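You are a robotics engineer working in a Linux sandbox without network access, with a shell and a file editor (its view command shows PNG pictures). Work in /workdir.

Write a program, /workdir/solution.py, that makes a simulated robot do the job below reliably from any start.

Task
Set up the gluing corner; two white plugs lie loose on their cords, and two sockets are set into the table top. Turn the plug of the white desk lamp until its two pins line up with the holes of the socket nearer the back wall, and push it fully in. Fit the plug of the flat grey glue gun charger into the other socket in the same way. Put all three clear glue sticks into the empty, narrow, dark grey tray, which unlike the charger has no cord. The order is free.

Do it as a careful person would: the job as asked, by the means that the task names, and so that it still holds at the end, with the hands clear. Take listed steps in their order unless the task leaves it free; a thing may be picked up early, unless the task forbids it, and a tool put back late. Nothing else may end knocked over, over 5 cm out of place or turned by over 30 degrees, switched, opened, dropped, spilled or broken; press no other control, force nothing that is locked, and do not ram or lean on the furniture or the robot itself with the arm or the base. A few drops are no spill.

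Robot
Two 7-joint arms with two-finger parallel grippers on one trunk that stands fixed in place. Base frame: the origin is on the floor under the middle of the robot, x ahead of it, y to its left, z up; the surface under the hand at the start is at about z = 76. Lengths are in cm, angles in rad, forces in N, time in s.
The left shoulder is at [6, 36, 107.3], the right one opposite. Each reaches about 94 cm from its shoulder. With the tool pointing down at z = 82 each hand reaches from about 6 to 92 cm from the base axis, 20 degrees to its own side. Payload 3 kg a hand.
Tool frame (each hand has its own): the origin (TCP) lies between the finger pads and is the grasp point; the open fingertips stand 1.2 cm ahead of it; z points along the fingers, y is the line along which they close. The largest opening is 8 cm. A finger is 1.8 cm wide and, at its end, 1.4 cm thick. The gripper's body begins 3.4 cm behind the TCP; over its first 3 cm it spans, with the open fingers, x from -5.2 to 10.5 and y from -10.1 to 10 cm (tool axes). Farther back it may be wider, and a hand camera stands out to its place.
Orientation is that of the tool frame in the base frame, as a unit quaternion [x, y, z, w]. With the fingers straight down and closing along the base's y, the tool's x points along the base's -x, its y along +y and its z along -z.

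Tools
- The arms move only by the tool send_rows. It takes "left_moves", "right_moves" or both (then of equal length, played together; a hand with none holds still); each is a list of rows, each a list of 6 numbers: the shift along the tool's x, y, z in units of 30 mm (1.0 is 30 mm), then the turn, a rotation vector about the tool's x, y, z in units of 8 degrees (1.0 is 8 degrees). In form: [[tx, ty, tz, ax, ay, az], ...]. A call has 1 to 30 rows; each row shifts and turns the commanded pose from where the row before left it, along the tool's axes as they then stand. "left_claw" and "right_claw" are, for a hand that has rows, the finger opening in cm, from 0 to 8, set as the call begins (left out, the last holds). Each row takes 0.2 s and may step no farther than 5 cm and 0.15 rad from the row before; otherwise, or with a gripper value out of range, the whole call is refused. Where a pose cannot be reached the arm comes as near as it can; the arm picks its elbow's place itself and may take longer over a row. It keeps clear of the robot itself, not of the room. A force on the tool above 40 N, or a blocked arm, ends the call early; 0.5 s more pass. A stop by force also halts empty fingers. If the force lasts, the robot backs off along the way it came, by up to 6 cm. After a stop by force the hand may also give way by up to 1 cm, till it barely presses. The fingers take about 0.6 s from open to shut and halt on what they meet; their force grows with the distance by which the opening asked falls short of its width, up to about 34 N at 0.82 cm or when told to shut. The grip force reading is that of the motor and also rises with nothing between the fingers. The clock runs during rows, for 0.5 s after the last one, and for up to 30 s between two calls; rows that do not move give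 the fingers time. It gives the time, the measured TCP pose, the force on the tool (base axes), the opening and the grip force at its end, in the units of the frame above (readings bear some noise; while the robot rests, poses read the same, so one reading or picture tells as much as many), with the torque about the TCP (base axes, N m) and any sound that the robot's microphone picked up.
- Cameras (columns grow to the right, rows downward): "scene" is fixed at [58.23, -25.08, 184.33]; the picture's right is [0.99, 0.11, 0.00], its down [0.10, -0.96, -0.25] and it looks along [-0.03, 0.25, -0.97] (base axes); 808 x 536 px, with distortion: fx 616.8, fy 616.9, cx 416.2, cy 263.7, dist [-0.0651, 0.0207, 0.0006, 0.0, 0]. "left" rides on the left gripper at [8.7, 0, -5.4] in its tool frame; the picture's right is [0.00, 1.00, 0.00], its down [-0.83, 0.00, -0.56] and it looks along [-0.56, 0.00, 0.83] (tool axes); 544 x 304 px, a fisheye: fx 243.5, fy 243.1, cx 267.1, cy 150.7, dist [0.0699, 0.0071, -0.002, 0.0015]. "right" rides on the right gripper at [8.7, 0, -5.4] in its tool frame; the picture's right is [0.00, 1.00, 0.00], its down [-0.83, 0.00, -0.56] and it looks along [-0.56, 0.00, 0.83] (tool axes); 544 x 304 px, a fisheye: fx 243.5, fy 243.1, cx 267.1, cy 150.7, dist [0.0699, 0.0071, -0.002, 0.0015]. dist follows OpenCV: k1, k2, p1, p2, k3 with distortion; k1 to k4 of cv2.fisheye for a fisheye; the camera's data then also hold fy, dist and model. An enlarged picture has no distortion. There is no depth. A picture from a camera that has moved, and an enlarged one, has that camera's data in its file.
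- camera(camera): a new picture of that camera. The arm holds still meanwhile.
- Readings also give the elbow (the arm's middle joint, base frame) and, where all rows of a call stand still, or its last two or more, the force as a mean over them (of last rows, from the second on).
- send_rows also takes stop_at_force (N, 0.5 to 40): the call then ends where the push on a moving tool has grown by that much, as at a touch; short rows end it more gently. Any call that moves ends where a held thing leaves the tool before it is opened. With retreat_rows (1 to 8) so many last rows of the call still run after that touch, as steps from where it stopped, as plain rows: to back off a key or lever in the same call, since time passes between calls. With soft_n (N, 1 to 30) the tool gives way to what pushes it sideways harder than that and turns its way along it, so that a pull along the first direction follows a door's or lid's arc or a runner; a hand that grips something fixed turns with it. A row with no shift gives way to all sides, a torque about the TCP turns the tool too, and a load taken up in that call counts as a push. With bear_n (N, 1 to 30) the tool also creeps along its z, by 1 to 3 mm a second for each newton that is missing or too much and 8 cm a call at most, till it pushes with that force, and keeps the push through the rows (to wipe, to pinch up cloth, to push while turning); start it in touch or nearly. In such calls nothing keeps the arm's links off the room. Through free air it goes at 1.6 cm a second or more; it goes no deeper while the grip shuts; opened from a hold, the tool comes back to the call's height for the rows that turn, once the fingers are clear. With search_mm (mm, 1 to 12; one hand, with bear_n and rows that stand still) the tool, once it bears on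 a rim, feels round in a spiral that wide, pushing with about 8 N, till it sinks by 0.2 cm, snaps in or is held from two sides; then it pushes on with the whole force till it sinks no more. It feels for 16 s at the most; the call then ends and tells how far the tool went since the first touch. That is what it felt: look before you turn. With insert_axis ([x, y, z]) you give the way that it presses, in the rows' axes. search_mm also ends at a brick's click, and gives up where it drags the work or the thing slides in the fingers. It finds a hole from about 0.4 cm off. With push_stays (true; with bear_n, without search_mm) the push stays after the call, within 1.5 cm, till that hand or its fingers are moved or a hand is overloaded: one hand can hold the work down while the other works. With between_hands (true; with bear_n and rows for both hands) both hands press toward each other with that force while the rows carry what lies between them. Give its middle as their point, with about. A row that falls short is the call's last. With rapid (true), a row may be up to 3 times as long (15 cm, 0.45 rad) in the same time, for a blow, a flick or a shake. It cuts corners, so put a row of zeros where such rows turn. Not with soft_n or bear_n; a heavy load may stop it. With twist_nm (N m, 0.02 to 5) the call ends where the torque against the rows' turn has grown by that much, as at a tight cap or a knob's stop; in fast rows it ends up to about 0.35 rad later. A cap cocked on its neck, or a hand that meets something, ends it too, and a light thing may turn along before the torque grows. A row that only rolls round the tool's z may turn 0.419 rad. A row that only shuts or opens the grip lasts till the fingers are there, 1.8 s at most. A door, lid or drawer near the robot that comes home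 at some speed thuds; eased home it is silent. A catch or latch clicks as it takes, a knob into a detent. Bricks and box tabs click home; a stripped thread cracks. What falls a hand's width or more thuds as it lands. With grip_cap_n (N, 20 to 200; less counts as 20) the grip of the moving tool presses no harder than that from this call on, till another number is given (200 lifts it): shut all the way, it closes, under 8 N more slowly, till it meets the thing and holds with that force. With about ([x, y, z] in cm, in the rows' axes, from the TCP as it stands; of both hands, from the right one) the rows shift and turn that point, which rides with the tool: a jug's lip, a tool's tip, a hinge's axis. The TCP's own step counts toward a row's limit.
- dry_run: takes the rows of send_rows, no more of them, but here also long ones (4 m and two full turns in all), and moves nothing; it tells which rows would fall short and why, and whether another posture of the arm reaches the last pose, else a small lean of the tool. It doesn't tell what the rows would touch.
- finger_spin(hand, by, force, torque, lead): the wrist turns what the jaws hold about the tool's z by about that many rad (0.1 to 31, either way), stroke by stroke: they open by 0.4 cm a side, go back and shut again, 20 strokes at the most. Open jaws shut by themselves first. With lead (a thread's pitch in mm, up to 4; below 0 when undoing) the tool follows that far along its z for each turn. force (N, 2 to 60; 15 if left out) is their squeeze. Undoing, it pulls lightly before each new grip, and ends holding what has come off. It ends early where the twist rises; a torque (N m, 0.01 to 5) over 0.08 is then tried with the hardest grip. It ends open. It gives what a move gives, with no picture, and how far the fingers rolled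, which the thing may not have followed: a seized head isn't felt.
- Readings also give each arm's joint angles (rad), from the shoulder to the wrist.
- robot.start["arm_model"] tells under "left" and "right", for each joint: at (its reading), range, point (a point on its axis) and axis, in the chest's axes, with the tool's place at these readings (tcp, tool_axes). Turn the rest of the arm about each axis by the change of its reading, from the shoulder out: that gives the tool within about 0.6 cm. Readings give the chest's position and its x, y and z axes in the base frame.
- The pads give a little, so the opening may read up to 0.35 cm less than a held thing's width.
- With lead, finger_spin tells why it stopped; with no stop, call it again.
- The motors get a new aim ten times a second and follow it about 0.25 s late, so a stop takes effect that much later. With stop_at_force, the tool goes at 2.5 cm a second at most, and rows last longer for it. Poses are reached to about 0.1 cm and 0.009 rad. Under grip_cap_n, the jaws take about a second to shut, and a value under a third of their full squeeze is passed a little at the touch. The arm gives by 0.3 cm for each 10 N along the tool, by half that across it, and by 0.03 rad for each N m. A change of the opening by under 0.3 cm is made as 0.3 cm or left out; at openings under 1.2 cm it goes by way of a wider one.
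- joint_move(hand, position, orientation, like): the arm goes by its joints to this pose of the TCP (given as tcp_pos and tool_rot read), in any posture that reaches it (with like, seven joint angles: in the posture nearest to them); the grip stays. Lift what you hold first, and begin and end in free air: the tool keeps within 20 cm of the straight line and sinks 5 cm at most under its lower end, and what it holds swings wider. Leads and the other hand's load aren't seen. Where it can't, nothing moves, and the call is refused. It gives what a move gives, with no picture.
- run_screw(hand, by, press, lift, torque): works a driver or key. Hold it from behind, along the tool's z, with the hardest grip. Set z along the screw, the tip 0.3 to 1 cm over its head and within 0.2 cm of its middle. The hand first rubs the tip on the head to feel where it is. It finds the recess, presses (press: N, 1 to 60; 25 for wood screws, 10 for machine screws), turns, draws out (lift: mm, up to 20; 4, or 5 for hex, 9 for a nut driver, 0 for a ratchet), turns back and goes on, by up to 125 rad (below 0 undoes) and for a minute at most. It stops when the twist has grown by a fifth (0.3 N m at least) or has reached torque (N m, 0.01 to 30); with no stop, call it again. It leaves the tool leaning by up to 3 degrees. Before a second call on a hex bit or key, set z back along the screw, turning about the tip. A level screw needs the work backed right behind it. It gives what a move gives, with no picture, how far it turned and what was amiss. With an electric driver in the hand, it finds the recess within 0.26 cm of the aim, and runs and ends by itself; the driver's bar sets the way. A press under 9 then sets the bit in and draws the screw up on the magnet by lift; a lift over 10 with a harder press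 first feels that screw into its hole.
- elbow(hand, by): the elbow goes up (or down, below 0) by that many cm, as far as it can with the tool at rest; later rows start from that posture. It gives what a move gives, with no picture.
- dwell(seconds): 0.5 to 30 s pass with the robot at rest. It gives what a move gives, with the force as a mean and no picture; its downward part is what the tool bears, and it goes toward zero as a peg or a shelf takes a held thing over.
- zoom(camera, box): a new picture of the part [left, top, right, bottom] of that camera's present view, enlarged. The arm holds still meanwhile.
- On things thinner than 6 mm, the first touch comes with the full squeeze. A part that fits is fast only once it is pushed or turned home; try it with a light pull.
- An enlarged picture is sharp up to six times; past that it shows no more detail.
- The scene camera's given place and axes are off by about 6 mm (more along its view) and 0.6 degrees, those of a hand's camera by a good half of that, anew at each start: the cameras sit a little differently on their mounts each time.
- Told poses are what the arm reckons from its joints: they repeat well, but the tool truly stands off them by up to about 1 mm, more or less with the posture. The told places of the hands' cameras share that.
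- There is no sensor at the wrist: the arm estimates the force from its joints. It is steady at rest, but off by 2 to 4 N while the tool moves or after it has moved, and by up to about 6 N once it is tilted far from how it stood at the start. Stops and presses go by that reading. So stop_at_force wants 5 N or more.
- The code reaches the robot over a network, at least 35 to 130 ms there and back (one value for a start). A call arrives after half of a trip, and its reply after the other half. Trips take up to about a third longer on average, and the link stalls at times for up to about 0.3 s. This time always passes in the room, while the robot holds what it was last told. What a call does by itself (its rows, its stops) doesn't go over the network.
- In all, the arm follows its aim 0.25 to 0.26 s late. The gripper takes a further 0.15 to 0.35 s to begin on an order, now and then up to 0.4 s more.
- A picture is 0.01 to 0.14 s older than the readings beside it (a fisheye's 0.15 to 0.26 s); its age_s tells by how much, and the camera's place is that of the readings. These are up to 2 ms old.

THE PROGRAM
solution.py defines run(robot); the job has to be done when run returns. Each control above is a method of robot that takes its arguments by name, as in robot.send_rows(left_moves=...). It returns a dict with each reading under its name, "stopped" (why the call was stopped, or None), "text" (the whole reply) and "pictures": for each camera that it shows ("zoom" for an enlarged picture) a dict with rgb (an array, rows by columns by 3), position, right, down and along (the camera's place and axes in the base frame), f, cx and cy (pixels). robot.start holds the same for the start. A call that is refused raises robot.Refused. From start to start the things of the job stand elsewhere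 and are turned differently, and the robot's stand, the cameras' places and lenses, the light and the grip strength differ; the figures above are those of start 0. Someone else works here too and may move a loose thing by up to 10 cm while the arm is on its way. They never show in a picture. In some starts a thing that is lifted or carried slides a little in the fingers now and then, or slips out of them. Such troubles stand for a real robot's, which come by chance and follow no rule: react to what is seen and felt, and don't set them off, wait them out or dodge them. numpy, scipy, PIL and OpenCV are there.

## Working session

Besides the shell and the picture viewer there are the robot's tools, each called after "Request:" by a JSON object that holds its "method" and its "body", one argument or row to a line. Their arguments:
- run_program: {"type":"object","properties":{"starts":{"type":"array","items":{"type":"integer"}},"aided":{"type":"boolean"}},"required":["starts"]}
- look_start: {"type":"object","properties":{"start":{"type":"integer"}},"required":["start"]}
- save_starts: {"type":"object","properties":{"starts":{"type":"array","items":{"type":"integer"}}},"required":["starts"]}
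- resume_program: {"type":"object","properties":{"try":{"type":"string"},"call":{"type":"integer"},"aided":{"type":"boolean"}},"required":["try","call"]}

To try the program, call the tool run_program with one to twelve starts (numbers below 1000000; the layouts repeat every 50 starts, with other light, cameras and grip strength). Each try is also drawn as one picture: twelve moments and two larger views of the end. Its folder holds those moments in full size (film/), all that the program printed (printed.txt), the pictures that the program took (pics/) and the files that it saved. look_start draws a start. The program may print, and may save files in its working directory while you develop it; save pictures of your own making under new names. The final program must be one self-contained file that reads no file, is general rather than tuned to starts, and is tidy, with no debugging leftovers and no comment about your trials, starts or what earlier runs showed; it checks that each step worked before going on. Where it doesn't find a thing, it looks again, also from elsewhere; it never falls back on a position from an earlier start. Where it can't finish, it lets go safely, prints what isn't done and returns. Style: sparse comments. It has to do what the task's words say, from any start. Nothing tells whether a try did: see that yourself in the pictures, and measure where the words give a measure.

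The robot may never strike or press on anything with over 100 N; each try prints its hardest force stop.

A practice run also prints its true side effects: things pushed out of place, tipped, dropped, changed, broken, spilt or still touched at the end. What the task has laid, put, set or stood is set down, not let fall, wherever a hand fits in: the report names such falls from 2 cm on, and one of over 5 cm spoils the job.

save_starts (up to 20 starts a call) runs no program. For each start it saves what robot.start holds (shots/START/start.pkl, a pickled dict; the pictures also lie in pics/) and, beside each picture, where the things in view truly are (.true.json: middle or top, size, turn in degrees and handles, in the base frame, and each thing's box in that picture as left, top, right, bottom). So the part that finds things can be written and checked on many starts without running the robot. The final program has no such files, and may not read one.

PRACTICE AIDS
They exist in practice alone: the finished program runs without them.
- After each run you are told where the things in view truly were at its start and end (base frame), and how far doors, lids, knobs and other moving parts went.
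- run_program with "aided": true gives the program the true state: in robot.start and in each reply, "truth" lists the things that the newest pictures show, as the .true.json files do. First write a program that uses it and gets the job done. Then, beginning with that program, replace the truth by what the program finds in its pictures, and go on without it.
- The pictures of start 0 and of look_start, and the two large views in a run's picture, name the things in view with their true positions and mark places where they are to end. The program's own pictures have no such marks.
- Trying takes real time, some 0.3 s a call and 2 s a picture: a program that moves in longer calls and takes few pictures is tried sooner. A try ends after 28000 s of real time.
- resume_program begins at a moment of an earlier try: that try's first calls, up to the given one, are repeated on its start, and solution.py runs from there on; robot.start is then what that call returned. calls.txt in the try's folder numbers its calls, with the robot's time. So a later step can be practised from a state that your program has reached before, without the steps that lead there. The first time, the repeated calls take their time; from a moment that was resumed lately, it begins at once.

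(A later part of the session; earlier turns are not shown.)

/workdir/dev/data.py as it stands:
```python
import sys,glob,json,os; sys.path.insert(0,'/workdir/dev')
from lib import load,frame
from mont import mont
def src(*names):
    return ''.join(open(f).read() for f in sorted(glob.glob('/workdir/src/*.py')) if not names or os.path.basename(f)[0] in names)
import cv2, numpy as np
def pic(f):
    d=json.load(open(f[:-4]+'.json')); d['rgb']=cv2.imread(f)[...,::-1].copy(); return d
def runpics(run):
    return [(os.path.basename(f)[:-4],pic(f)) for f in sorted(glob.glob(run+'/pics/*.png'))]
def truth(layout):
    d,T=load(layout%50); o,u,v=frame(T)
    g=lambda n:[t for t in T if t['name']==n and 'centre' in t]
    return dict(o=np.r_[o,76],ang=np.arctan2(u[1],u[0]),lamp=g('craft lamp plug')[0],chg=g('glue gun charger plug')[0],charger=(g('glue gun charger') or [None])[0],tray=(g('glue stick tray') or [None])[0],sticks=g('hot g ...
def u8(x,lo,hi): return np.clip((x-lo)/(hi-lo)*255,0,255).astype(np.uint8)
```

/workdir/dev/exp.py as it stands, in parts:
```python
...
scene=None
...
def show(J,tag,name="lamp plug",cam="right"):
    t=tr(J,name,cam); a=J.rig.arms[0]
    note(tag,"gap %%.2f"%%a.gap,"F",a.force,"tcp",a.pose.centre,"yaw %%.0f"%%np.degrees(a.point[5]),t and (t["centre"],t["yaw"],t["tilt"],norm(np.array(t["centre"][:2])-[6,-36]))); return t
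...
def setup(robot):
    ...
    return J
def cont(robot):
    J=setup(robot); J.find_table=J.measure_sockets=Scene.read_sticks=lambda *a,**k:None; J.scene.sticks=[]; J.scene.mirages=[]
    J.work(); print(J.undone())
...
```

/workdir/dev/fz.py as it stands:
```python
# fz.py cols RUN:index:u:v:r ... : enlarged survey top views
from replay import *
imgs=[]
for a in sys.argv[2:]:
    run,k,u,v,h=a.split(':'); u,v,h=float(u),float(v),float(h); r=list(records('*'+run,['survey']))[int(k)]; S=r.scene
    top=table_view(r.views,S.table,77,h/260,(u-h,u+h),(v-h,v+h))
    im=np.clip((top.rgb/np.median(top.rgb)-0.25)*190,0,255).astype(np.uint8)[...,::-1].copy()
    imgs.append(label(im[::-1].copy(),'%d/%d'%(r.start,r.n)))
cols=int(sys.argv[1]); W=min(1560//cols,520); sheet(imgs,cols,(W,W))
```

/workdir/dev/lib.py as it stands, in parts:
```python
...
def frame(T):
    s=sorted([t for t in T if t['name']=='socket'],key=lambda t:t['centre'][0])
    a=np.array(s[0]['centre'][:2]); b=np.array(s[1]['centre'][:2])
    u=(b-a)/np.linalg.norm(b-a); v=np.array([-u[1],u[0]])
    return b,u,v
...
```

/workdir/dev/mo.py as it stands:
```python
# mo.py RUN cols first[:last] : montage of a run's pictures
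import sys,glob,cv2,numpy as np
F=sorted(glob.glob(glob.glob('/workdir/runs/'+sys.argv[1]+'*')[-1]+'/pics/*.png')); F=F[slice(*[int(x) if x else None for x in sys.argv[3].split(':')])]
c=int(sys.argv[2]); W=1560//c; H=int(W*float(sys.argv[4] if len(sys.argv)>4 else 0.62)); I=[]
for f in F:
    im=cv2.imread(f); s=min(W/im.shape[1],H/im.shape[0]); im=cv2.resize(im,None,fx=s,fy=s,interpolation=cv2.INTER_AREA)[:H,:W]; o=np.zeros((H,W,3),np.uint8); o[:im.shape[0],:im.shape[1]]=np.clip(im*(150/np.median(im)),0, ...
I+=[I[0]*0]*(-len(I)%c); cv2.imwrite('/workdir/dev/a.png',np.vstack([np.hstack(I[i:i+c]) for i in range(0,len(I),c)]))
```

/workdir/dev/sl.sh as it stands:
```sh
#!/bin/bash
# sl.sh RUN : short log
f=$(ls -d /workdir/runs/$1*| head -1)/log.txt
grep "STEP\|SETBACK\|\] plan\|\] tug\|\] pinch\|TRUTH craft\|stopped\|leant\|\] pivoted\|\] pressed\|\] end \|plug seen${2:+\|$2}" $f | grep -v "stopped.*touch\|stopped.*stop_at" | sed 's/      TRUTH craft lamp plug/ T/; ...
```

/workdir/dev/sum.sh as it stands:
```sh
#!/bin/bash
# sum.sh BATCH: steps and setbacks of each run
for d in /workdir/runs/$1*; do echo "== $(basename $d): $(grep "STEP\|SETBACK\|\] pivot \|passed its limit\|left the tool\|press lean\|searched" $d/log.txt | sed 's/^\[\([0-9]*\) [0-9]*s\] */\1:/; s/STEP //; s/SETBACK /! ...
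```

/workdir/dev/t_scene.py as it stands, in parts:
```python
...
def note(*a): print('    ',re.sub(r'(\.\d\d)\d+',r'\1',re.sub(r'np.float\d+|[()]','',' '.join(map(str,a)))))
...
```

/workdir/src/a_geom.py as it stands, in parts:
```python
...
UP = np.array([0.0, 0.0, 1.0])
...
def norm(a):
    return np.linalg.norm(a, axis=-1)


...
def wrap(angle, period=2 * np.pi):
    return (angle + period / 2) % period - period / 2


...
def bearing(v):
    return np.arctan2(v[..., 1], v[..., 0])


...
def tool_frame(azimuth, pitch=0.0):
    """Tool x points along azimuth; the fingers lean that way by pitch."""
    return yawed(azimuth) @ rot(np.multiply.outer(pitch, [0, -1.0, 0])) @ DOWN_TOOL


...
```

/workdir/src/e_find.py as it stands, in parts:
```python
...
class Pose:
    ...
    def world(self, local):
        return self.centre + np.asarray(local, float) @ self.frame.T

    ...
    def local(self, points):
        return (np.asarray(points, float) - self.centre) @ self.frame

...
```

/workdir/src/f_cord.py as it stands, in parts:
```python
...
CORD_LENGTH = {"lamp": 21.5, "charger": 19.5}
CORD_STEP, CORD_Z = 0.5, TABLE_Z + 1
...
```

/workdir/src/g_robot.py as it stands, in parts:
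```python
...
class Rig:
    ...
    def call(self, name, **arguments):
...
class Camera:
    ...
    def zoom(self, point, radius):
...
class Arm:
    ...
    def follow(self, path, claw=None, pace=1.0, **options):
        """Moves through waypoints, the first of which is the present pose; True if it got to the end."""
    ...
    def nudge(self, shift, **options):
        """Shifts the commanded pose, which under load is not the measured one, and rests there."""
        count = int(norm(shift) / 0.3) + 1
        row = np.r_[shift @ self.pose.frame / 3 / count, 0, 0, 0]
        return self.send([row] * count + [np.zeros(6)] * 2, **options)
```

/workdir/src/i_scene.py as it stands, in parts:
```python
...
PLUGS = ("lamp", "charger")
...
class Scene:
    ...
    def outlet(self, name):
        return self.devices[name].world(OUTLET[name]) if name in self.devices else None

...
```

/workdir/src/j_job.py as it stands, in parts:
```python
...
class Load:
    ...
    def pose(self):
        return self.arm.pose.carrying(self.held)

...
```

View /workdir/runs/061_start609/film.png

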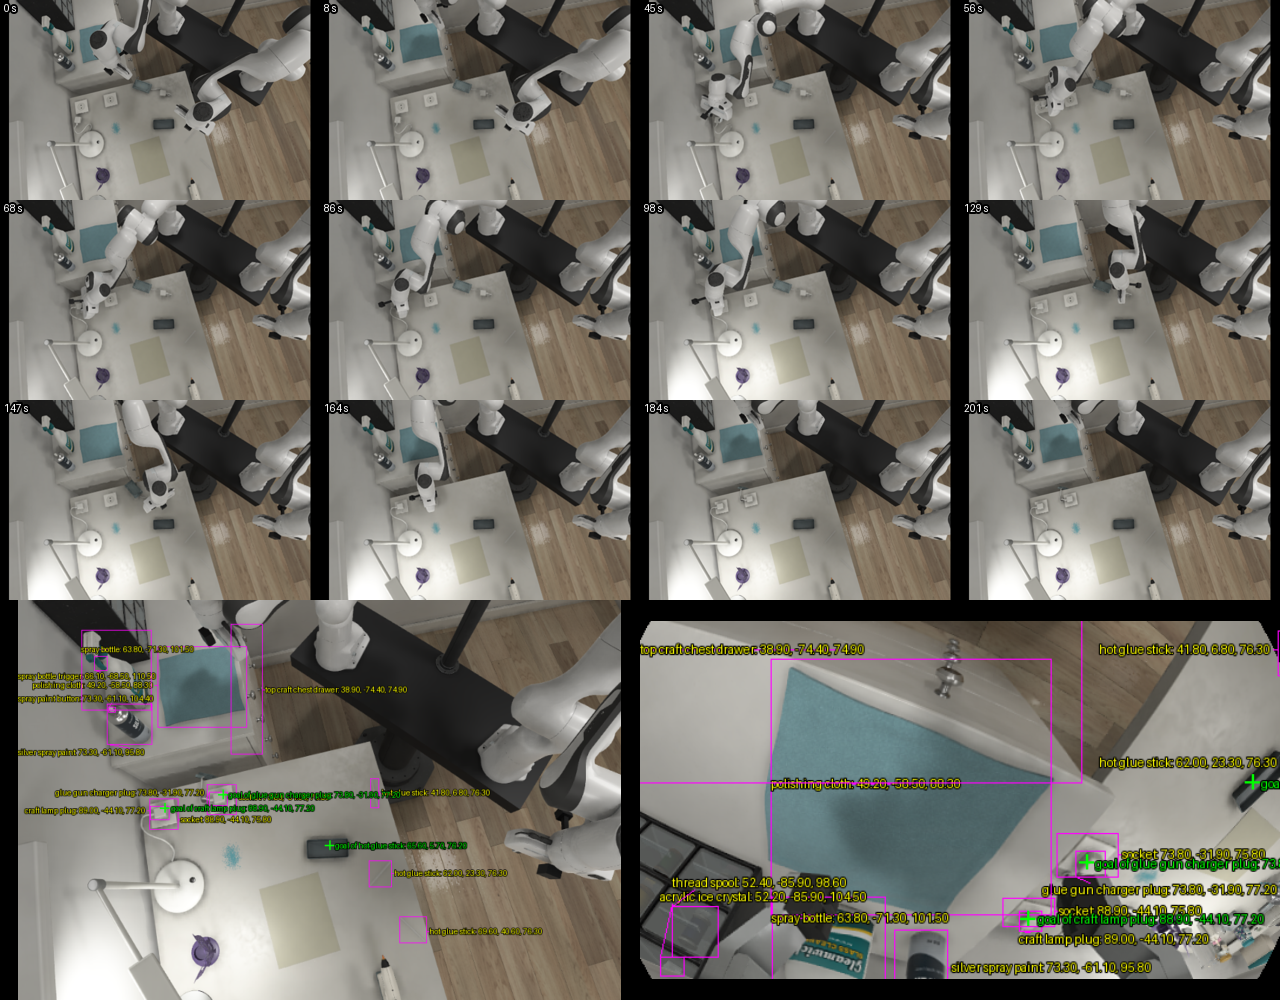

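```bash
cd /workdir/dev; cat t6.py; cat rp.py; cat fs.py; grep -n "CHARGER_HALF =\|PLUG_HALF =\|SLEEVE_END =\|PIN_ENDS =\|SEATED =\|PIN_LENGTH =" ../src/*.py
```

```text
# t6.py RUN:k:name ... : best endings drawn
from rp import *
def pic(run,k,name):
    J,S,r=job(run,int(k)); V=Survey(None,r.views); S.plugs=dict(S.homes); S.read_plugs(V); name={'l':'lamp','c':'charger'}[name]
    top=table_view(V,S.table,77.5,0.07,*(((-20,9),(-7,22)) if name=='lamp' else ((-58,-8),(-14,36))))
    P=lambda pts:np.rint(top.pixels(pts)).astype(np.int32)
    En=S.endings(name,J.rig.arms[0].chain.shoulder); C,tr,c=Scene.endings.__globals__['DEBUG']; tr=np.stack(tr,1); c=np.array(c)
    im=np.clip((top.rgb/np.median(top.rgb)-0.3)*200,0,255).astype(np.uint8)[...,::-1].copy(); s='%s w%d '%(run[-3:],np.degrees(C.wound))
    cv2.polylines(im,[P(C.joints(tr[0,0,0]))],False,(0,200,255),1)
    for w,col in zip(np.argsort(c.min(1)),((0,0,255),(255,0,0),None)):
        k=c[w].argmin(); j=C.joints(tr[:,w,k]); s+='%d:%.0f '%(np.degrees(tr[-1,w,k,2]-tr[0,w,k,2]),c[w,k])
        if col: cv2.polylines(im,[P(j[-1])],False,col,2); cv2.polylines(im,[P(j[:,0])],False,(255,0,255),1)
    return label(im[::-1].copy(),s,im.shape[0]/650)
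if __name__=='__main__':
    sheet([pic(*a.split(':')) for a in sys.argv[1:]],min(4,len(sys.argv)-1),(390,390))
# helpers to re-plan from a recorded survey
from t_end import *
def job(run,k):
    r=list(records('*'+run,['survey']))[k]; J=Job(FR(truth(r.start)['start'])); J.scene=r.scene
    return J,r.scene,r
def say(pl,S):
    return 'NONE' if not pl else '%.1f p%d o%.1f t%d e%.0f%s'%(pl.cost,np.degrees(np.arcsin(pl.grasp.frame[2,0])),norm(pl.grasp.centre[:2]),np.degrees(pl.goal.turn),pl.goal.ending.cost if pl.goal.ending else -1,(' PIVOT' if pl.goal.facing.any() else '')+(' VIA' if not np.isnan(pl.goal.via[0]) else '')+(' FETCH %s'%S.table.local(pl.goal.centre)[:2].round() if not pl.goal.ending else '')+(' skew %d'%np.degrees(pl.skew) if pl.skew else ''))
# fs.py cols RUN:index ... : survey top views near the sockets, with reach arcs
from replay import *
imgs=[]
for a in sys.argv[2:]:
    run,ks=a.split(':'); R=list(records('*'+run,['survey']))
    for k in ks.split(','):
        r=R[int(k)]; S=r.scene; top=table_view(r.views,S.table,78,0.07,(-28,10),(-10,28))
        im=np.clip((top.rgb/np.median(top.rgb)-0.25)*190,0,255).astype(np.uint8)[...,::-1].copy()
        for rad in (85,90): cv2.polylines(im,[np.rint(top.pixels(np.array([6,-36,78])+rad*heading(np.linspace(-1,1,99)))).astype(np.int32)],False,(0,160,0),1)
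        P=lambda p:tuple(int(v) for v in top.pixels(p))
        for n,c in zip(PLUGS,((0,0,255),(255,0,0))):
            if n in S.plugs:
                cv2.line(im,P(S.plugs[n].centre),P(S.plugs[n].world([0,-2,0])),c,2)
                for q in S.cords[n][::3]: cv2.circle(im,P(r.views[0].at_height(q,78)),2,c,-1)
        imgs.append(label(im[::-1].copy(),'%d/%d'%(r.start,r.n)))
cols=int(sys.argv[1]); W=min(1560//cols,540); sheet(imgs,cols,(W,W))
../src/d_fit.py:91:PLUG_HALF = np.array([1.8, 2.0, 1.2])
../src/d_fit.py:94:PIN_ENDS = np.array([0, 0, -2.9])
../src/d_fit.py:95:SEATED = np.array([0, 0, PLUG_HALF[2]])
../src/e_find.py:8:CHARGER_HALF = np.array([5.9, 3.3, 1.05])
```

```bash
cd /workdir/dev; python3 t6.py 061_start609:1:c; ls ../runs/061_start609/film; ls ../runs/061_start609/pics | tr '\n' ' '
```

```text
00_0s.png
01_8s.png
02_45s.png
03_56s.png
04_68s.png
05_86s.png
06_98s.png
07_129s.png
08_147s.png
09_164s.png
10_184s.png
11_201s.png
000_left.json 000_left.png 000_right.json 000_right.png 000_scene.json 000_scene.png 001_scene.json 001_scene.png 002_zoom.json 002_zoom.png 004_zoom.json 004_zoom.png 005_zoom.json 005_zoom.png 006_zoom.json 006_zoom.png 007_right.json 007_right.png 011_scene.json 011_scene.png 012_zoom.json 012_zoom.png 013_zoom.json 013_zoom.png 014_zoom.json 014_zoom.png 015_zoom.json 015_zoom.png 016_zoom.json 016_zoom.png 017_zoom.json 017_zoom.png 018_zoom.json 018_zoom.png 021_zoom.json 021_zoom.png 023_zoom.json 023_zoom.png 028_zoom.json 028_zoom.png 031_zoom.json 031_zoom.png 034_zoom.json 034_zoom.png 035_zoom.json 035_zoom.png 037_zoom.json 037_zoom.png 049_zoom.json 049_zoom.png 071_zoom.json 071_zoom.png 074_scene.json 074_scene.png 075_zoom.json 075_zoom.png 076_zoom.json 076_zoom.png 077_zoom.json 077_zoom.png 078_zoom.json 078_zoom.png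 079_zoom.json 079_zoom.png 080_zoom.json 080_zoom.png 081_zoom.json 081_zoom.png 082_zoom.json 082_zoom.png 085_zoom.json 085_zoom.png 090_zoom.json 090_zoom.png 092_zoom.json 092_zoom.png 097_zoom.json 097_zoom.png 098_zoom.json 098_zoom.png 101_zoom.json 101_zoom.png 114_zoom.json 114_zoom.png 120_scene.json 120_scene.png 121_zoom.json 121_zoom.png 122_zoom.json 122_zoom.png 123_zoom.json 123_zoom.png 124_zoom.json 124_zoom.png 125_zoom.json 125_zoom.png 126_zoom.json 126_zoom.png 127_zoom.json 127_zoom.png 128_zoom.json 128_zoom.png 
```

```bash
cd /workdir/dev; python3 - <<'EOF'
import cv2,numpy as np
a=cv2.imread('a.png'); I=[cv2.resize(a,(390,390))]
for f in ['07_129s','08_147s','10_184s']:
    im=cv2.imread('../runs/061_start609/film/%s.png'%f); print(im.shape); I.append(cv2.resize(im[130:430,150:450],(390,390)))
cv2.imwrite('a.png',np.hstack(I))
EOF
```

```text
(400, 640, 3)
(400, 640, 3)
(400, 640, 3)
```

View /workdir/dev/a.png

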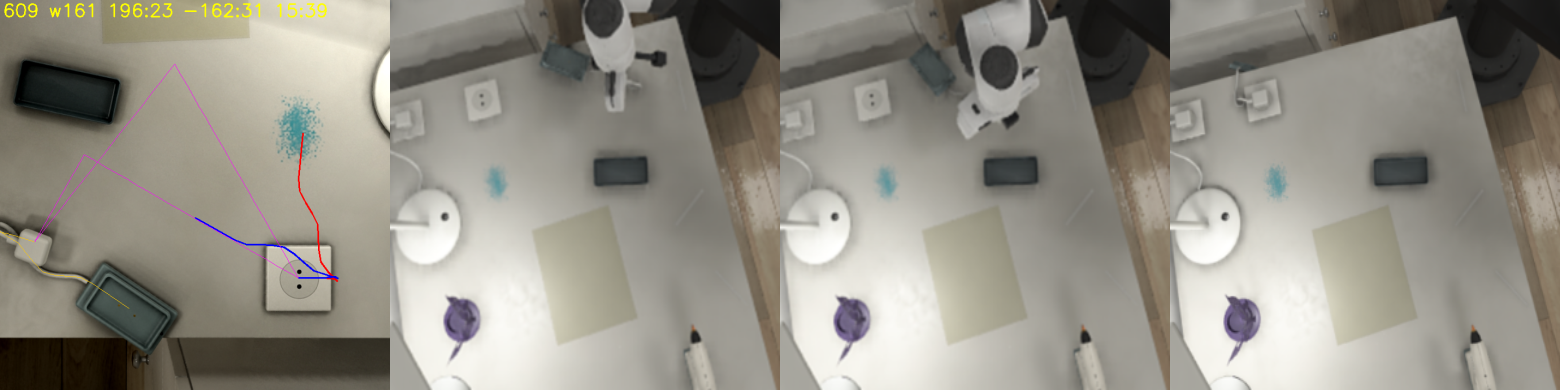

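```bash
cd /workdir; dev/sl.sh 061_start616 "ending\|seat tilt\|pivot tilt\|strand" | grep -v " T err" | sed -n 8,60p; cd dev; cat fz.py | head -3; python3 fz.py 4 061_start616:1:-7:9:12 061_start616:2:-2:7:12 060_start620:1:-4:9:12 060_start605:1:-4:9:12
```

```text
[25] pivot tilt 28.65 via [nan nan] [0.00 0.00]
[30] pivoted [-3.94 8.99 5.39] [-0.19 0.32 0.28] lean [30.01 21.68] rel [0.03 -34.73 -0.54]
[33] seat tilt 0.00 via [nan nan] [0.00 0.00]
[54] end 1.24 [11.63 1.00 5.54] False
[62]     row 9  changed by as much as was asked; the commanded pose now l
[67]     row 3  passed its limit at 45 N (the readings are from after the
[67] pressed [0.18 -0.04 0.68] False
[79] strand [[2.82 1.69] [4.23 2.17] [5.62 2.76] [7.00 3.34]]
[79] SETBACK the plug stands on its cord
[88] STEP charger
[88] ending 94 0.49 0.49 [-29.33 2.41] [0.00 0.00]
[88] plan 0.61 grasp [0.00 0.00 0.70] 0.00 skew 0.00 goal [-19.50 0.00 1.20] turn 94.37
[90] plug seen [0.06 0.18 0.23] 0.46 1.15
[90] plan 0.28 grasp [0.00 0.00 0.70] 0.00 skew 0.00 goal [-19.50 0.00 1.20] turn 94.17
[96] seat tilt 0.00 via [nan nan] [0.00 0.00]
[111] end 1.85 [2.79 2.01 4.22] True
[123] STEP lamp
[123] ending -180 20.41 20.41 [-0.15 -0.04] [0.00 0.00]
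[123] ending 180 5.26 5.26 [-0.15 -0.04] [0.00 0.00]
[123] plan 8.03 grasp [0.00 0.00 0.70] -20.00 skew 0.00 goal [-6.39 0.00 1.99] turn 180.02
[125] plug seen [0.03 -0.32 -1.09] 0.39 0.00
[125] plan 1.39 grasp [-0.00 -0.60 0.55] -30.00 skew 0.00 goal [0.00 0.00 1.20] turn 0.88
[131] seat tilt 0.00 via [nan nan] [0.00 0.00]
[150] end 1.18 [12.94 1.88 4.11] False
[157]     row 10  changed by as much as was asked; the commanded pose now 
[166] pressed [-0.11 -0.07 0.74] False
[180] strand [[-2.81 -1.78] [-4.19 -2.37] [-5.58 -2.95] [-6.99 -3.44]]
[180] SETBACK the cord cannot be reached
[188] STEP lamp
[188] ending 180 32.97 32.97 [0.04 -0.05] [0.00 0.00]
[188] plan 12.27 grasp [0.00 1.10 0.42] -20.00 skew 0.00 goal [-6.39 0.00 1.99] turn 179.95
[190] plug seen [-0.21 -0.07 0.46] 0.37 0.00
[190] plan 8.23 grasp [0.00 0.60 0.55] -20.00 skew 0.00 goal [-6.39 0.00 1.99] turn 180.63
[196] pivot tilt 28.65 via [nan nan] [0.00 0.00]
[201] pivoted [-10.31 10.24 5.04] [-0.37 0.48 0.14] lean [3.72 27.68] rel [2.12 -61.94 0.27]
[204] seat tilt 0.00 via [nan nan] [0.00 0.00]
[217] end 0.84 [1.11 -1.55 8.02] False
[224]     row 8  changed by as much as was asked; the commanded pose now l
[230]     row 4  passed its limit at 44 N (the readings are from after the
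[230] pressed [0.21 0.02 1.11] False
[242] strand [[-2.63 -2.08] [-3.82 -2.95] [-5.26 -3.39] [-6.75 -3.54]]
[242] tug [-3.57 6.18 1.60] [-7.20 6.00 1.60] 10.23 138.00 13.56
[247] pinch -0.20 0.00
[249]     row 1  changed by as much as was asked; the commanded pose now l
[251] pinch -1.00 0.00
[261]     row 8  changed by as much as was asked; the commanded pose now l
[270] pressed [-0.20 -0.28 1.19] False
[273] SETBACK the plug does not go fully in
[287] STEP lamp
[287] plan 18.69 grasp [-0.00 -1.00 0.40] 42.00 skew 0.00 goal [-11.80 1.05 2.20] turn -30.00
[290] plug seen [-0.10 0.09 0.42] 0.48 0.00
[290] plan 9.31 grasp [0.00 0.00 0.70] 25.00 skew 0.00 goal [-6.39 0.00 1.99] turn -179.93
[296] pivot tilt 28.65 via [nan nan] [0.00 0.00]
# fz.py cols RUN:index:u:v:r ... : enlarged survey top views
from replay import *
imgs=[]
```

View /workdir/dev/a.png

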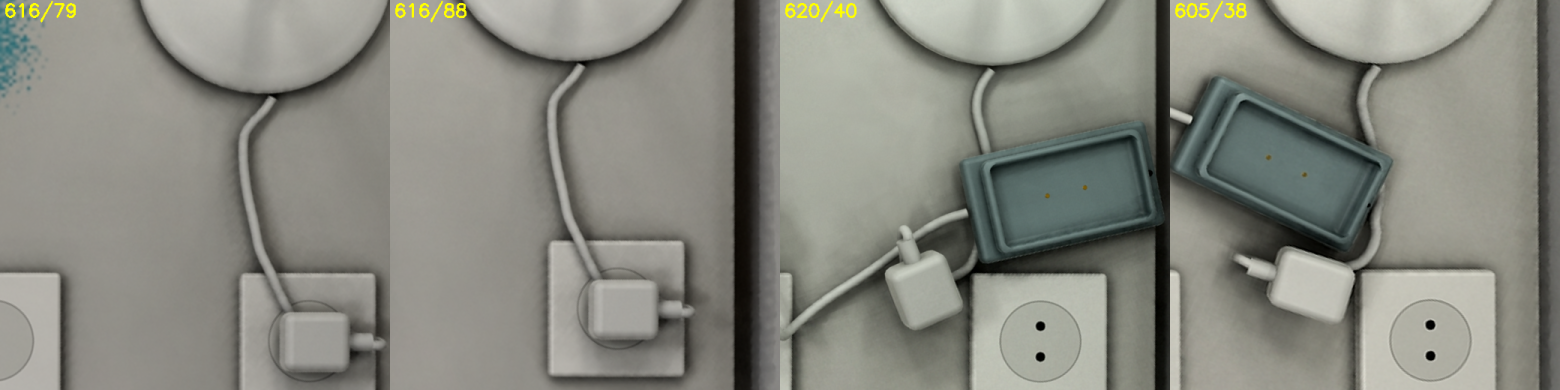

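```bash
cd /workdir; sed -n 20,32p runs/061_start616/calls.txt | cut -c1-100; dev/sl.sh 061_start616 "ending" | head -12; cat >> dev/exp.py <<'EOF'
EOF
python3 - <<'EOF'
s=open('/workdir/dev/exp.py').read()
s=s.replace("def cont(robot):",'''def side(J,u=-38,v=12,z=88):
    a=J.rig.arms[1]; p=J.scene.table.world([u,v,0]); p[2]=z; out=bearing(J.scene.table.world([-3,6,0])-p)
    J.rig.call("joint_move",hand="left",position=p.tolist(),orientation=Rotation.from_matrix(tool_frame(out+np.pi,-0.6)).as_quat().tolist())
def snap(J,tag="",r=7):
    a=J.rig.arms[0]; J.rig.arms[1].camera.zoom(a.pose.centre-2.5*UP,r); a.nudge(np.zeros(3)); note("snap",tag,J.scene.table.local(a.pose.centre),a.force)
def turn(J,uvz,deg,pace=0.6):
    a=J.rig.arms[0]; p=a.point; q=p.copy(); q[5]+=np.radians(deg)
    if uvz is not None: q[:3]=J.scene.table.world([uvz[0],uvz[1],0]); q[2]=uvz[2]
    return a.follow([p,q],pace=pace)
def cont(robot):''')
open('/workdir/dev/exp.py','w').write(s)
EOF
grep -n "def tool_frame" -A8 src/a_geom.py
```

```text
20 36.2 s send_rows
21 38.1 s send_rows
22 39.8 s send_rows
23 39.9 s zoom
24 42.3 s send_rows
25 42.4 s zoom
26 50.0 s send_rows
27 53.0 s send_rows
28 53.1 s zoom
29 56.4 s send_rows
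30 57.6 s send_rows
31 58.4 s send_rows
32 59.6 s send_rows
[17]  T err [-0.14 0.02 0.03] z 78.00 yaw err 0.42 tilt 19.70 true 23
[17] STEP lamp
[17] ending 171 25.71 25.71 [-9.63 6.72] [0.00 0.00]
[17] ending -9 38.41 38.41 [-9.63 6.72] [0.00 0.00]
[17] ending 351 32.21 32.21 [-9.63 6.72] [0.00 0.00]
[17] plan 6.73 grasp [0.00 0.00 0.70] 0.00 skew 0.00 goal [-6.39 0.00 1.99] turn 170.70
[19] plug seen [0.08 -0.08 -0.02] 0.53 21.76
[19]  T err [-0.02 -0.06 0.02] z 78.00 yaw err 0.40 tilt 21.76 true 23
[19] plan 6.18 grasp [0.00 0.00 0.70] 0.00 skew 0.00 goal [-6.39 0.00 1.99] turn 171.11
[23]  T err [-0.00 -0.03 0.07] z 78.00 yaw err 0.71 tilt 22.31 true 23
[25]  T err [0.09 -0.03 0.08] z 80.50 yaw err 0.99 tilt 23.52 true 23
[28]  T err [-0.04 0.11 -0.01] z 80.10 yaw err 0.01 tilt 28.76 true 29
69:def tool_frame(azimuth, pitch=0.0):
70-    """Tool x points along azimuth; the fingers lean that way by pitch."""
71-    return yawed(azimuth) @ rot(np.multiply.outer(pitch, [0, -1.0, 0])) @ DOWN_TOOL
72-
73-
74-def swing_twist(R):
75-    """Splits a tool frame into its lean (a level rotation vector) and its azimuth."""
76-    z = R[..., 2]
77-    swing = unit(np.cross(-UP, z)) * np.arccos(np.clip(-z[..., 2], -1, 1))[..., None]
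```

```bash
cd /workdir; cat > dev/e11.py <<'EOF'
def run(robot):
    J=setup(robot); a=J.rig.arms[0]; side(J,-40,22,86); note("outlet",J.scene.table.local(J.scene.outlet("lamp")))
    snap(J,"lifted")
    turn(J,(-13,10,85),0); snap(J)
    turn(J,(-12,9,89),0); snap(J)
    turn(J,(-11,9,91),0); snap(J)
    turn(J,(-11,9,91),60); snap(J)
    turn(J,(-10,8,91),60); snap(J)
    turn(J,(-9,7,90),51); snap(J)
    turn(J,(-7,2,86),0); snap(J)
    turn(J,(-7,0,82.5),0); snap(J)
    a.camera.zoom(a.pose.centre,8)
    show(J,"end","lamp","scene")
EOF
python3 dev/exp.py dev/e11.py 061_start616 0
```

```text
(no output)
```

Request:
{"method": "resume_program", "body": {
  "try": "061_start616",
  "call": 25,
  "aided": true
}}

```text
start 616: the program ran to its end; ended at 74 s after 33 calls; force stops 0; side effects: task lamp plug is still touched; picture: runs/062_start616/film.png
truly, at the start (base frame, cm): glue gun charger plug middle [63.4, -7.2, 78.1], turned -44.0 degrees; socket middle [75.6, -23.5, 75.8], turned -130.0 degrees; craft lamp plug middle [84.7, -13.5, 78.0], turned -121.0 degrees; socket middle [90.5, -36.0, 75.8], turned -130.0 degrees; hot glue stick middle [68.7, 33.8, 76.3], turned -59.0 degrees; glue stick tray top [64.5, 8.3, 76.2], turned -26.0 degrees; hot glue stick middle [43.2, -1.9, 76.3], turned -74.0 degrees; hot glue stick middle [57.6, 14.6, 76.3], turned 55.0 degrees; glue stick tray middle [64.5, 8.3, 76.9], turned -26.0 degrees; glue gun charger cord middle [66.6, -9.5, 78.1]; polishing cloth middle [50.6, -49.8, 88.3], its own corners [[49.2, -31.5, 88.3], [32.9, -50.4, 88.3], [51.8, -67.1, 88.3], [68.1, -48.2, 88.4]], 100% lying open; silicone glue mat middle [90.3, 19.6, 76.1], turned -127.0 degrees; glue gun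 charger middle [80.5, -3.6, 77.0], turned -163.0 degrees; spray paint button middle [74.7, -52.7, 104.4], slid to -0.0 (shut 0.0, open 0.2); silver spray paint middle [74.7, -52.7, 95.8], turned -130.0 degrees; glue gun trigger middle [89.2, 50.6, 83.6], slid to -0.0 (shut 0.0, open 0.8)
truly, at the end (base frame, cm): glue gun charger plug middle [63.4, -7.2, 78.1], turned -44.0 degrees; socket middle [75.6, -23.5, 75.8], turned -130.0 degrees; craft lamp plug middle [85.8, -31.7, 81.0], turned 51.0 degrees; socket middle [90.5, -36.0, 75.8], turned -130.0 degrees; hot glue stick middle [68.7, 33.8, 76.3], turned -59.0 degrees; glue stick tray top [64.5, 8.3, 76.2], turned -26.0 degrees; hot glue stick middle [43.2, -1.9, 76.3], turned -74.0 degrees; hot glue stick middle [57.6, 14.6, 76.3], turned 55.0 degrees; craft lamp cord middle [91.6, -27.1, 78.9]; glue stick tray middle [64.5, 8.3, 76.9], turned -26.0 degrees; glue gun charger middle [80.5, -3.6, 77.0], turned -163.0 degrees; glue gun charger cord middle [66.6, -9.5, 78.1]; silicone glue mat middle [90.3, 19.6, 76.1], turned -127.0 degrees; craft lamp middle [104.3, -14.9, 95.9], turned -130.0 degrees; lamp key middle [100.6, -11.8, 78.0], slid to -0.0 (shut 0.0, open 0.2); silver spray paint middle [74.7, -52.7, 95.8], turned -130.0 degrees
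truly, parts that move: spray paint button slides from 0 (shut) to 2 (open) mm: -0 at the start, -0 to -0 on the way, -0 at the end; glue gun trigger slides from 0 (shut) to 8 (open) mm: -0 at the start, -0 to -0 on the way, -0 at the end; top craft chest drawer slides from 0 (shut) to 343 (open) mm: 0 at the start, 0 to 0 on the way, 0 at the end; bottom left findings cabinet drawer slides from 0 (shut) to 125 (open) mm: 0 at the start, 0 to 0 on the way, 0 at the end; lamp key slides from 0 (shut) to 2 (open) mm: -0 at the start, -0 to -0 on the way, -0 at the end
```

```bash
cd /workdir; grep "snap\|outlet\|end\|stopped" runs/062*/log.txt | cut -c1-150; python3 dev/mo.py 062 5 -11:-1 0.9
```

```text
[1 47s] outlet [-3.73 16.80 -0.30]
[3 48s] snap lifted [-19.35 13.41 5.14] [0.46 -0.27 -1.29]
[6 51s] snap  [-13.04 10.01 8.09] [-2.11 3.02 -0.34]
[9 53s] snap  [-12.05 9.01 12.04] [-0.75 0.91 -0.72]
[12 55s] snap  [-11.04 9.01 14.12] [-0.21 0.61 -0.27]
[15 60s] snap  [-10.99 9.02 14.11] [0.16 -0.09 -0.17]
[18 65s] snap  [-10.01 8.00 14.13] [-0.29 1.02 -0.66]
[21 69s] snap  [-8.96 7.02 13.06] [-0.62 0.72 0.25]
[24 72s] snap  [-7.00 1.98 9.11] [0.38 1.23 0.06]
[27 74s] snap  [-6.99 0.02 5.67] [0.55 1.04 -0.24]
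[29 74s] end gap 3.57 F [0.55 1.04 -0.24] tcp [85.26 -31.45 82.57] yaw -39 ((104.30 -14.90 95.90) -130.00 0 100.54)
```

View /workdir/dev/a.png

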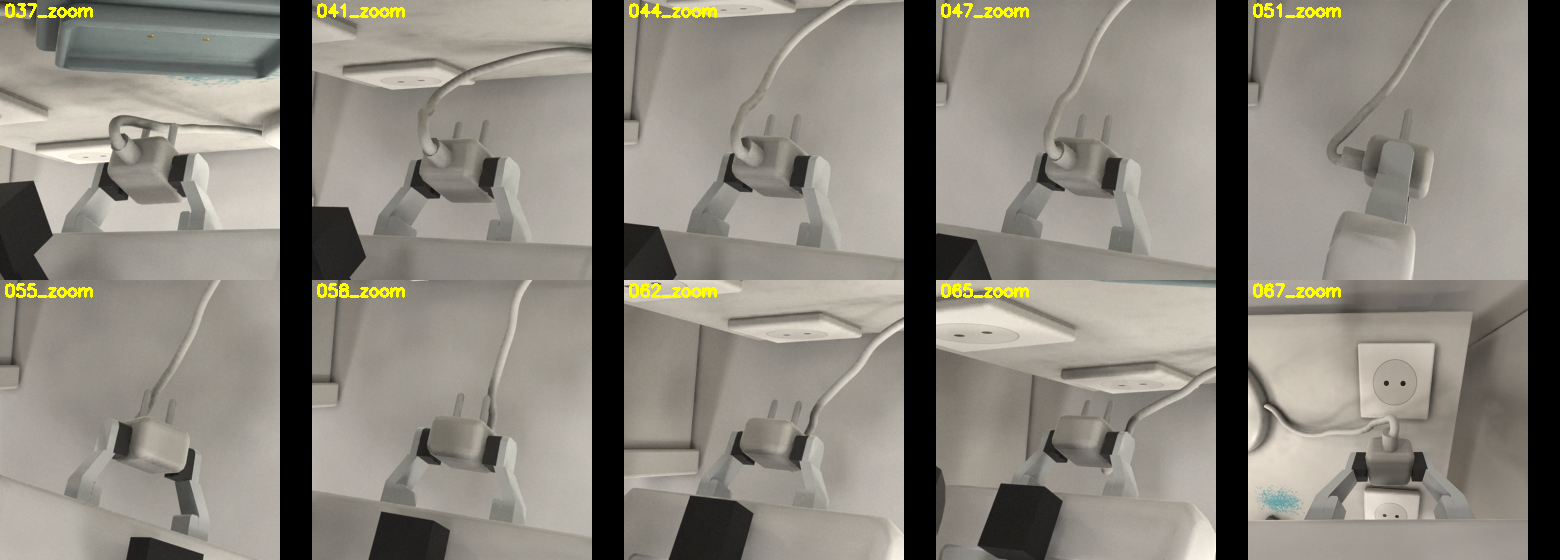

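```bash
cd /workdir/dev; cat t_end.py | head -30; for b in 052 053 054 055; do ./sum.sh $b; done | cut -c1-220
```

```text
from replay import *
class FR:
    def __init__(s,d): s.start=d
def setup(i):
    T=truth(i); J=Job(FR(T['start'])); table=Pose(T['o']+[0,0,.9],yawed(T['ang'])); S=J.scene=Scene(table)
    V=Survey(None,[View(T['start']['pictures']['scene'])])
    P=[Pose(np.r_[T[k]['centre'][:2],79.05],yawed(np.radians(T[k]['yaw'])),0.9) for k in ('lamp','chg')]
    S.plugs=dict(zip(PLUGS,P)); S.plugs_in=lambda v:P
    S.read_lamp(V)
    if 'lamp' not in S.devices and i!=48: S.devices['lamp']=Pose(table.world([-3,25,-.9]),table.frame@yawed(np.pi))
    if T['charger']:
        c=Pose(T['charger']['centre'],yawed(np.radians(T['charger']['yaw']))); S.devices['charger']=c
    else: S.read_boxes(V)
    if T['tray']: S.tray=Pose(T['tray']['centre'],yawed(np.radians(T['tray']['yaw'])))
    S.read_plugs(V)
    for n,p in zip(PLUGS,P):
        if S.plugs.get(n) is not p: S.plugs[n]=p; S.cords[n]=np.zeros((0,3))
    return J,S,V
def one(i):
    J,S,V=setup(i); top=table_view(V,S.table,77.5,0.15,(-60,10),(-18,32))
    im=np.clip((top.rgb/np.median(top.rgb)-0.3)*220,0,255).astype(np.uint8)[...,::-1].copy()
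    P=lambda pts:np.rint(top.pixels(pts)).astype(np.int32); out=[]
    for n,col in zip(PLUGS,((0,0,255),(255,0,0))):
        t=time.time(); En=S.endings(n,J.rig.arms[0].chain.shoulder); C,tr,c=Scene.endings.__globals__['DEBUG']; tr=np.stack(tr,1); c=np.array(c); w,k=np.unravel_index(c.argmin(),c.shape)
        j=C.joints(tr[:,w,k]); cv2.polylines(im,[P(j[-1])],False,col,2); cv2.polylines(im,[P(j[0])],False,(0,200,255),1)
        if n=='charger':
            cv2.polylines(im,[P(j[:,-1])],False,(0,160,0),2); f=Pose(j[-1,-1],yawed(tr[-1,w,k,-1]))
            cv2.polylines(im,[P(f.world(CHARGER_HALF*[[1,1,0],[1,-1,0],[-1,-1,0],[-1,1,0]]))],True,col,1)
        if k: cv2.polylines(im,[P(j[:,0])],False,(255,0,255),1)
        out.append('%s %.1f: '%(n[0],c.min())+' '.join('%d%s=%.0f'%(np.degrees(e.turn),'' if np.isnan(e.via[0]) else 'v%d'%e.via[2],e.cost) for e in sorted(En,key=lambda e:e.cost)[:4]))
== 052_start601: 20:sticks 67:lamp 89:lamp 119:lamp 215:press 244:charger 
== 052_start602: 19:sticks 69:lamp 89:lamp 112:lamp 135:charger 171:lamp 181:!the plug is not squarely in the fingers 192:lamp 204:!the plug is not squarely in the fingers 205:SLIP 223:searched (-62 8) False 228:searched
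Not done: the lamp's plug is not in its socket
== 052_start603: 18:sticks 68:sticks 70:!the glue stick is not where it was 80:lamp 116:charger 
== 052_start604: 19:sticks 69:lamp 96:press 119:charger 
== 052_start607: 20:sticks 71:charger 130:lamp 138:pivot 145:!the thing cannot be carried there in this grasp 163:lamp 191:press 
== 052_start608: 19:sticks 69:charger 96:press 120:lamp 
== 052_start610: 21:sticks 35:!the glue stick is not where it was 50:lamp 76:press 103:charger 143:sticks 
== 052_start611: 18:sticks 68:lamp 88:lamp 132:press 159:charger 
== 052_start612: 18:sticks 70:lamp 98:press 122:charger 
== 052_start638: 14:sticks 59:charger 93:lamp 119:press 
== 053_start613: 15:sticks 65:lamp 100:charger 
== 053_start614: 19:sticks 71:lamp 111:charger 
== 053_start615: 19:sticks 74:lamp 111:charger 
== 053_start616: 18:sticks 65:lamp 73:pivot 103:press 128:!the plug stands on its cord 138:charger 174:lamp 182:pivot 220:press 259:press 276:!the plug does not go fully in 286:lamp 316:press 354:press 372:!the plug does
Not done: the lamp's plug is not in its socket
== 053_start617: 17:sticks 71:lamp 103:press 125:charger 
== 053_start619: 20:sticks 70:lamp 98:press 122:charger 
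== 053_start621: 20:sticks 71:lamp 112:charger 
== 053_start622: 20:sticks 73:lamp 103:press 130:charger 139:SLIP 139:!the thing slipped out 151:charger 
== 053_start623: 21:sticks 73:lamp 81:pivot 117:charger 
== 053_start624: 21:sticks 71:lamp 79:pivot 116:charger 
== 053_start625: 19:sticks 70:lamp 109:charger 
== 053_start626: 17:sticks 63:lamp 71:pivot 79:pivot 106:press 129:!the plug stands on its cord 137:charger 171:lamp 179:pivot 208:press 
== 054_start627: 16:sticks 61:lamp 101:charger 
== 054_start628: 19:sticks 67:lamp 108:charger 
== 054_start629: 18:sticks 67:lamp 94:press 119:charger 
== 054_start630: 16:sticks 65:lamp 73:pivot 101:press 125:charger 
== 054_start631: 20:sticks 71:lamp 98:press 122:charger 
== 054_start633: 15:sticks 62:lamp 70:pivot 104:charger 111:SLIP 111:!the thing is stuck 121:charger 
== 054_start634: 19:sticks 69:lamp 77:pivot 78:SLIP 78:!the thing slipped out 92:charger 134:lamp 162:press 
== 054_start635: 17:sticks 64:lamp 89:press 112:charger 
== 054_start636: 20:sticks 28:!the tray is not where it was 45:lamp 86:charger 124:sticks 131:!the tray is not where it was 150:sticks 157:!the tray is not where it was 180:sticks 
== 054_start637: 20:sticks 74:lamp 112:!the pins do not find the holes 130:charger 170:lamp 
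== 054_start639: 20:sticks 69:charger 110:lamp 120:pivot 
== 054_start640: 17:sticks 64:lamp 101:charger 
== 055_start600: 16:sticks 44:!the glue stick is not where it was 53:lamp 61:pivot 95:charger 128:sticks 
== 055_start606: 19:sticks 67:charger 104:lamp 112:pivot 141:53N 165:press 
== 055_start609: 17:sticks 65:lamp 90:!something lies on the socket 99:charger 136:lamp 157:lamp 168:!the thing cannot be carried there in this grasp 177:lamp 196:lamp 200:!the cord cannot be reached 214:lamp 235:lamp 25
Not done: the lamp's plug is not in its socket
== 055_start641: 14:sticks 46:!the fingers came down on something 54:lamp 63:SLIP 63:!the thing slipped out 71:charger 107:lamp 142:sticks 
== 055_start642: 16:sticks 65:lamp 106:charger 
== 055_start643: 16:sticks 65:charger 72:!the fingers came down on something 81:lamp 89:pivot 127:charger 145:charger 173:press 
== 055_start644: 22:sticks 75:lamp 99:lamp 124:press 153:charger 
== 055_start645: 18:sticks 67:lamp 137:charger 146:SLIP 146:!the thing slipped out 158:charger 162:!the fingers came down on something 173:charger 200:press 235:press 
== 055_start646: 18:sticks 68:lamp 76:pivot 115:charger 
== 055_start647: 18:sticks 54:sticks 77:lamp 85:pivot 123:charger 
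== 055_start648: 19:sticks 46:!the glue stick is not where it was 57:lamp 65:!the thing cannot be carried there in this grasp 80:charger 116:sticks 139:lamp 159:lamp 167:pivot 
== 055_start649: 18:sticks 68:lamp 76:pivot 99:press 125:charger 
```

```bash
cd /workdir/dev; cat > t8.py <<'EOF'
from t_end import *
def one(i):
    J,S,V=setup(i); s='%2d'%i
    for n in PLUGS:
        p=S.plugs[n]; o=S.outlet(n); L=len(S.cords[n])*CORD_STEP
        if o is None: s+=' | none'; continue
        s+=' | %s len %4.1f%s at %s nose %4d rel %4d dist %.0f'%(n[0],L,'*' if 0<L<CORD_LENGTH[n]-5 else ' ',S.table.local(p.centre)[:2].round(),np.degrees(bearing(S.table.frame.T@p.frame[:,1])),np.degrees(wrap(bearing(o-p.centre)-bearing(p.frame[:,1]))),norm((o-p.centre)[:2]))
    return s+' R %.0f'%norm((S.table.centre-[6,-36,0])[:2])
if __name__=='__main__':
    from multiprocessing import Pool
    for s in Pool(2).map(one,range(50)):
        if '*' in s or int(s[:2]) in (26,18,32): print(s)
EOF
OMP_NUM_THREADS=1 python3 t8.py
```

```text
12 | l len 15.5* at [-5. 13.] nose   36 rel   44 dist 6 | c len 10.5* at [-39.  -5.] nose   70 rel  -18 dist 8 R 90
18 | l len 22.5  at [-24.  16.] nose  174 rel -171 dist 20 | c len 14.5  at [-10.   8.] nose  -74 rel -109 dist 12 R 81
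25 | l len 15.5* at [-5. 11.] nose  -34 rel  114 dist 6 | c len 18.0  at [-25.  17.] nose  -11 rel -134 dist 9 R 87
26 | l len 20.0  at [-6. 11.] nose    4 rel   86 dist 21 | c len 18.0  at [-14.   0.] nose  -77 rel  178 dist 14 R 82
29 | l len 13.0* at [-7. 12.] nose   75 rel   -6 dist 6 | c len 18.0  at [-17.   6.] nose   11 rel  148 dist 17 R 91
30 | l len 15.0* at [-9. 12.] nose   68 rel  -27 dist 7 | c len 17.5  at [-36.  -6.] nose -116 rel -165 dist 18 R 89
32 | l len 20.0  at [ 4. 10.] nose   23 rel  108 dist 9 | c len 11.5* at [-9.  6.] nose  147 rel    0 dist 8 R 90
33 | l len 21.5  at [-19.  25.] nose   67 rel  -92 dist 20 | c len  7.0* at [-42.  -2.] nose   46 rel   13 dist 8 R 88
35 | l len 21.5  at [ 0. 11.] nose   78 rel   61 dist 6 | c len 12.5* at [-47.  -2.] nose   34 rel  -30 dist 9 R 77
39 | l len 22.0  at [-9. -1.] nose  -30 rel  106 dist 20 | c len  4.5* at [-18.  20.] nose -170 rel  148 dist 16 R 87
46 | l len  4.5* at [-12.   7.] nose -104 rel  161 dist 11 | c len 18.5  at [-38.  -5.] nose  -32 rel  117 dist 16 R 91
```

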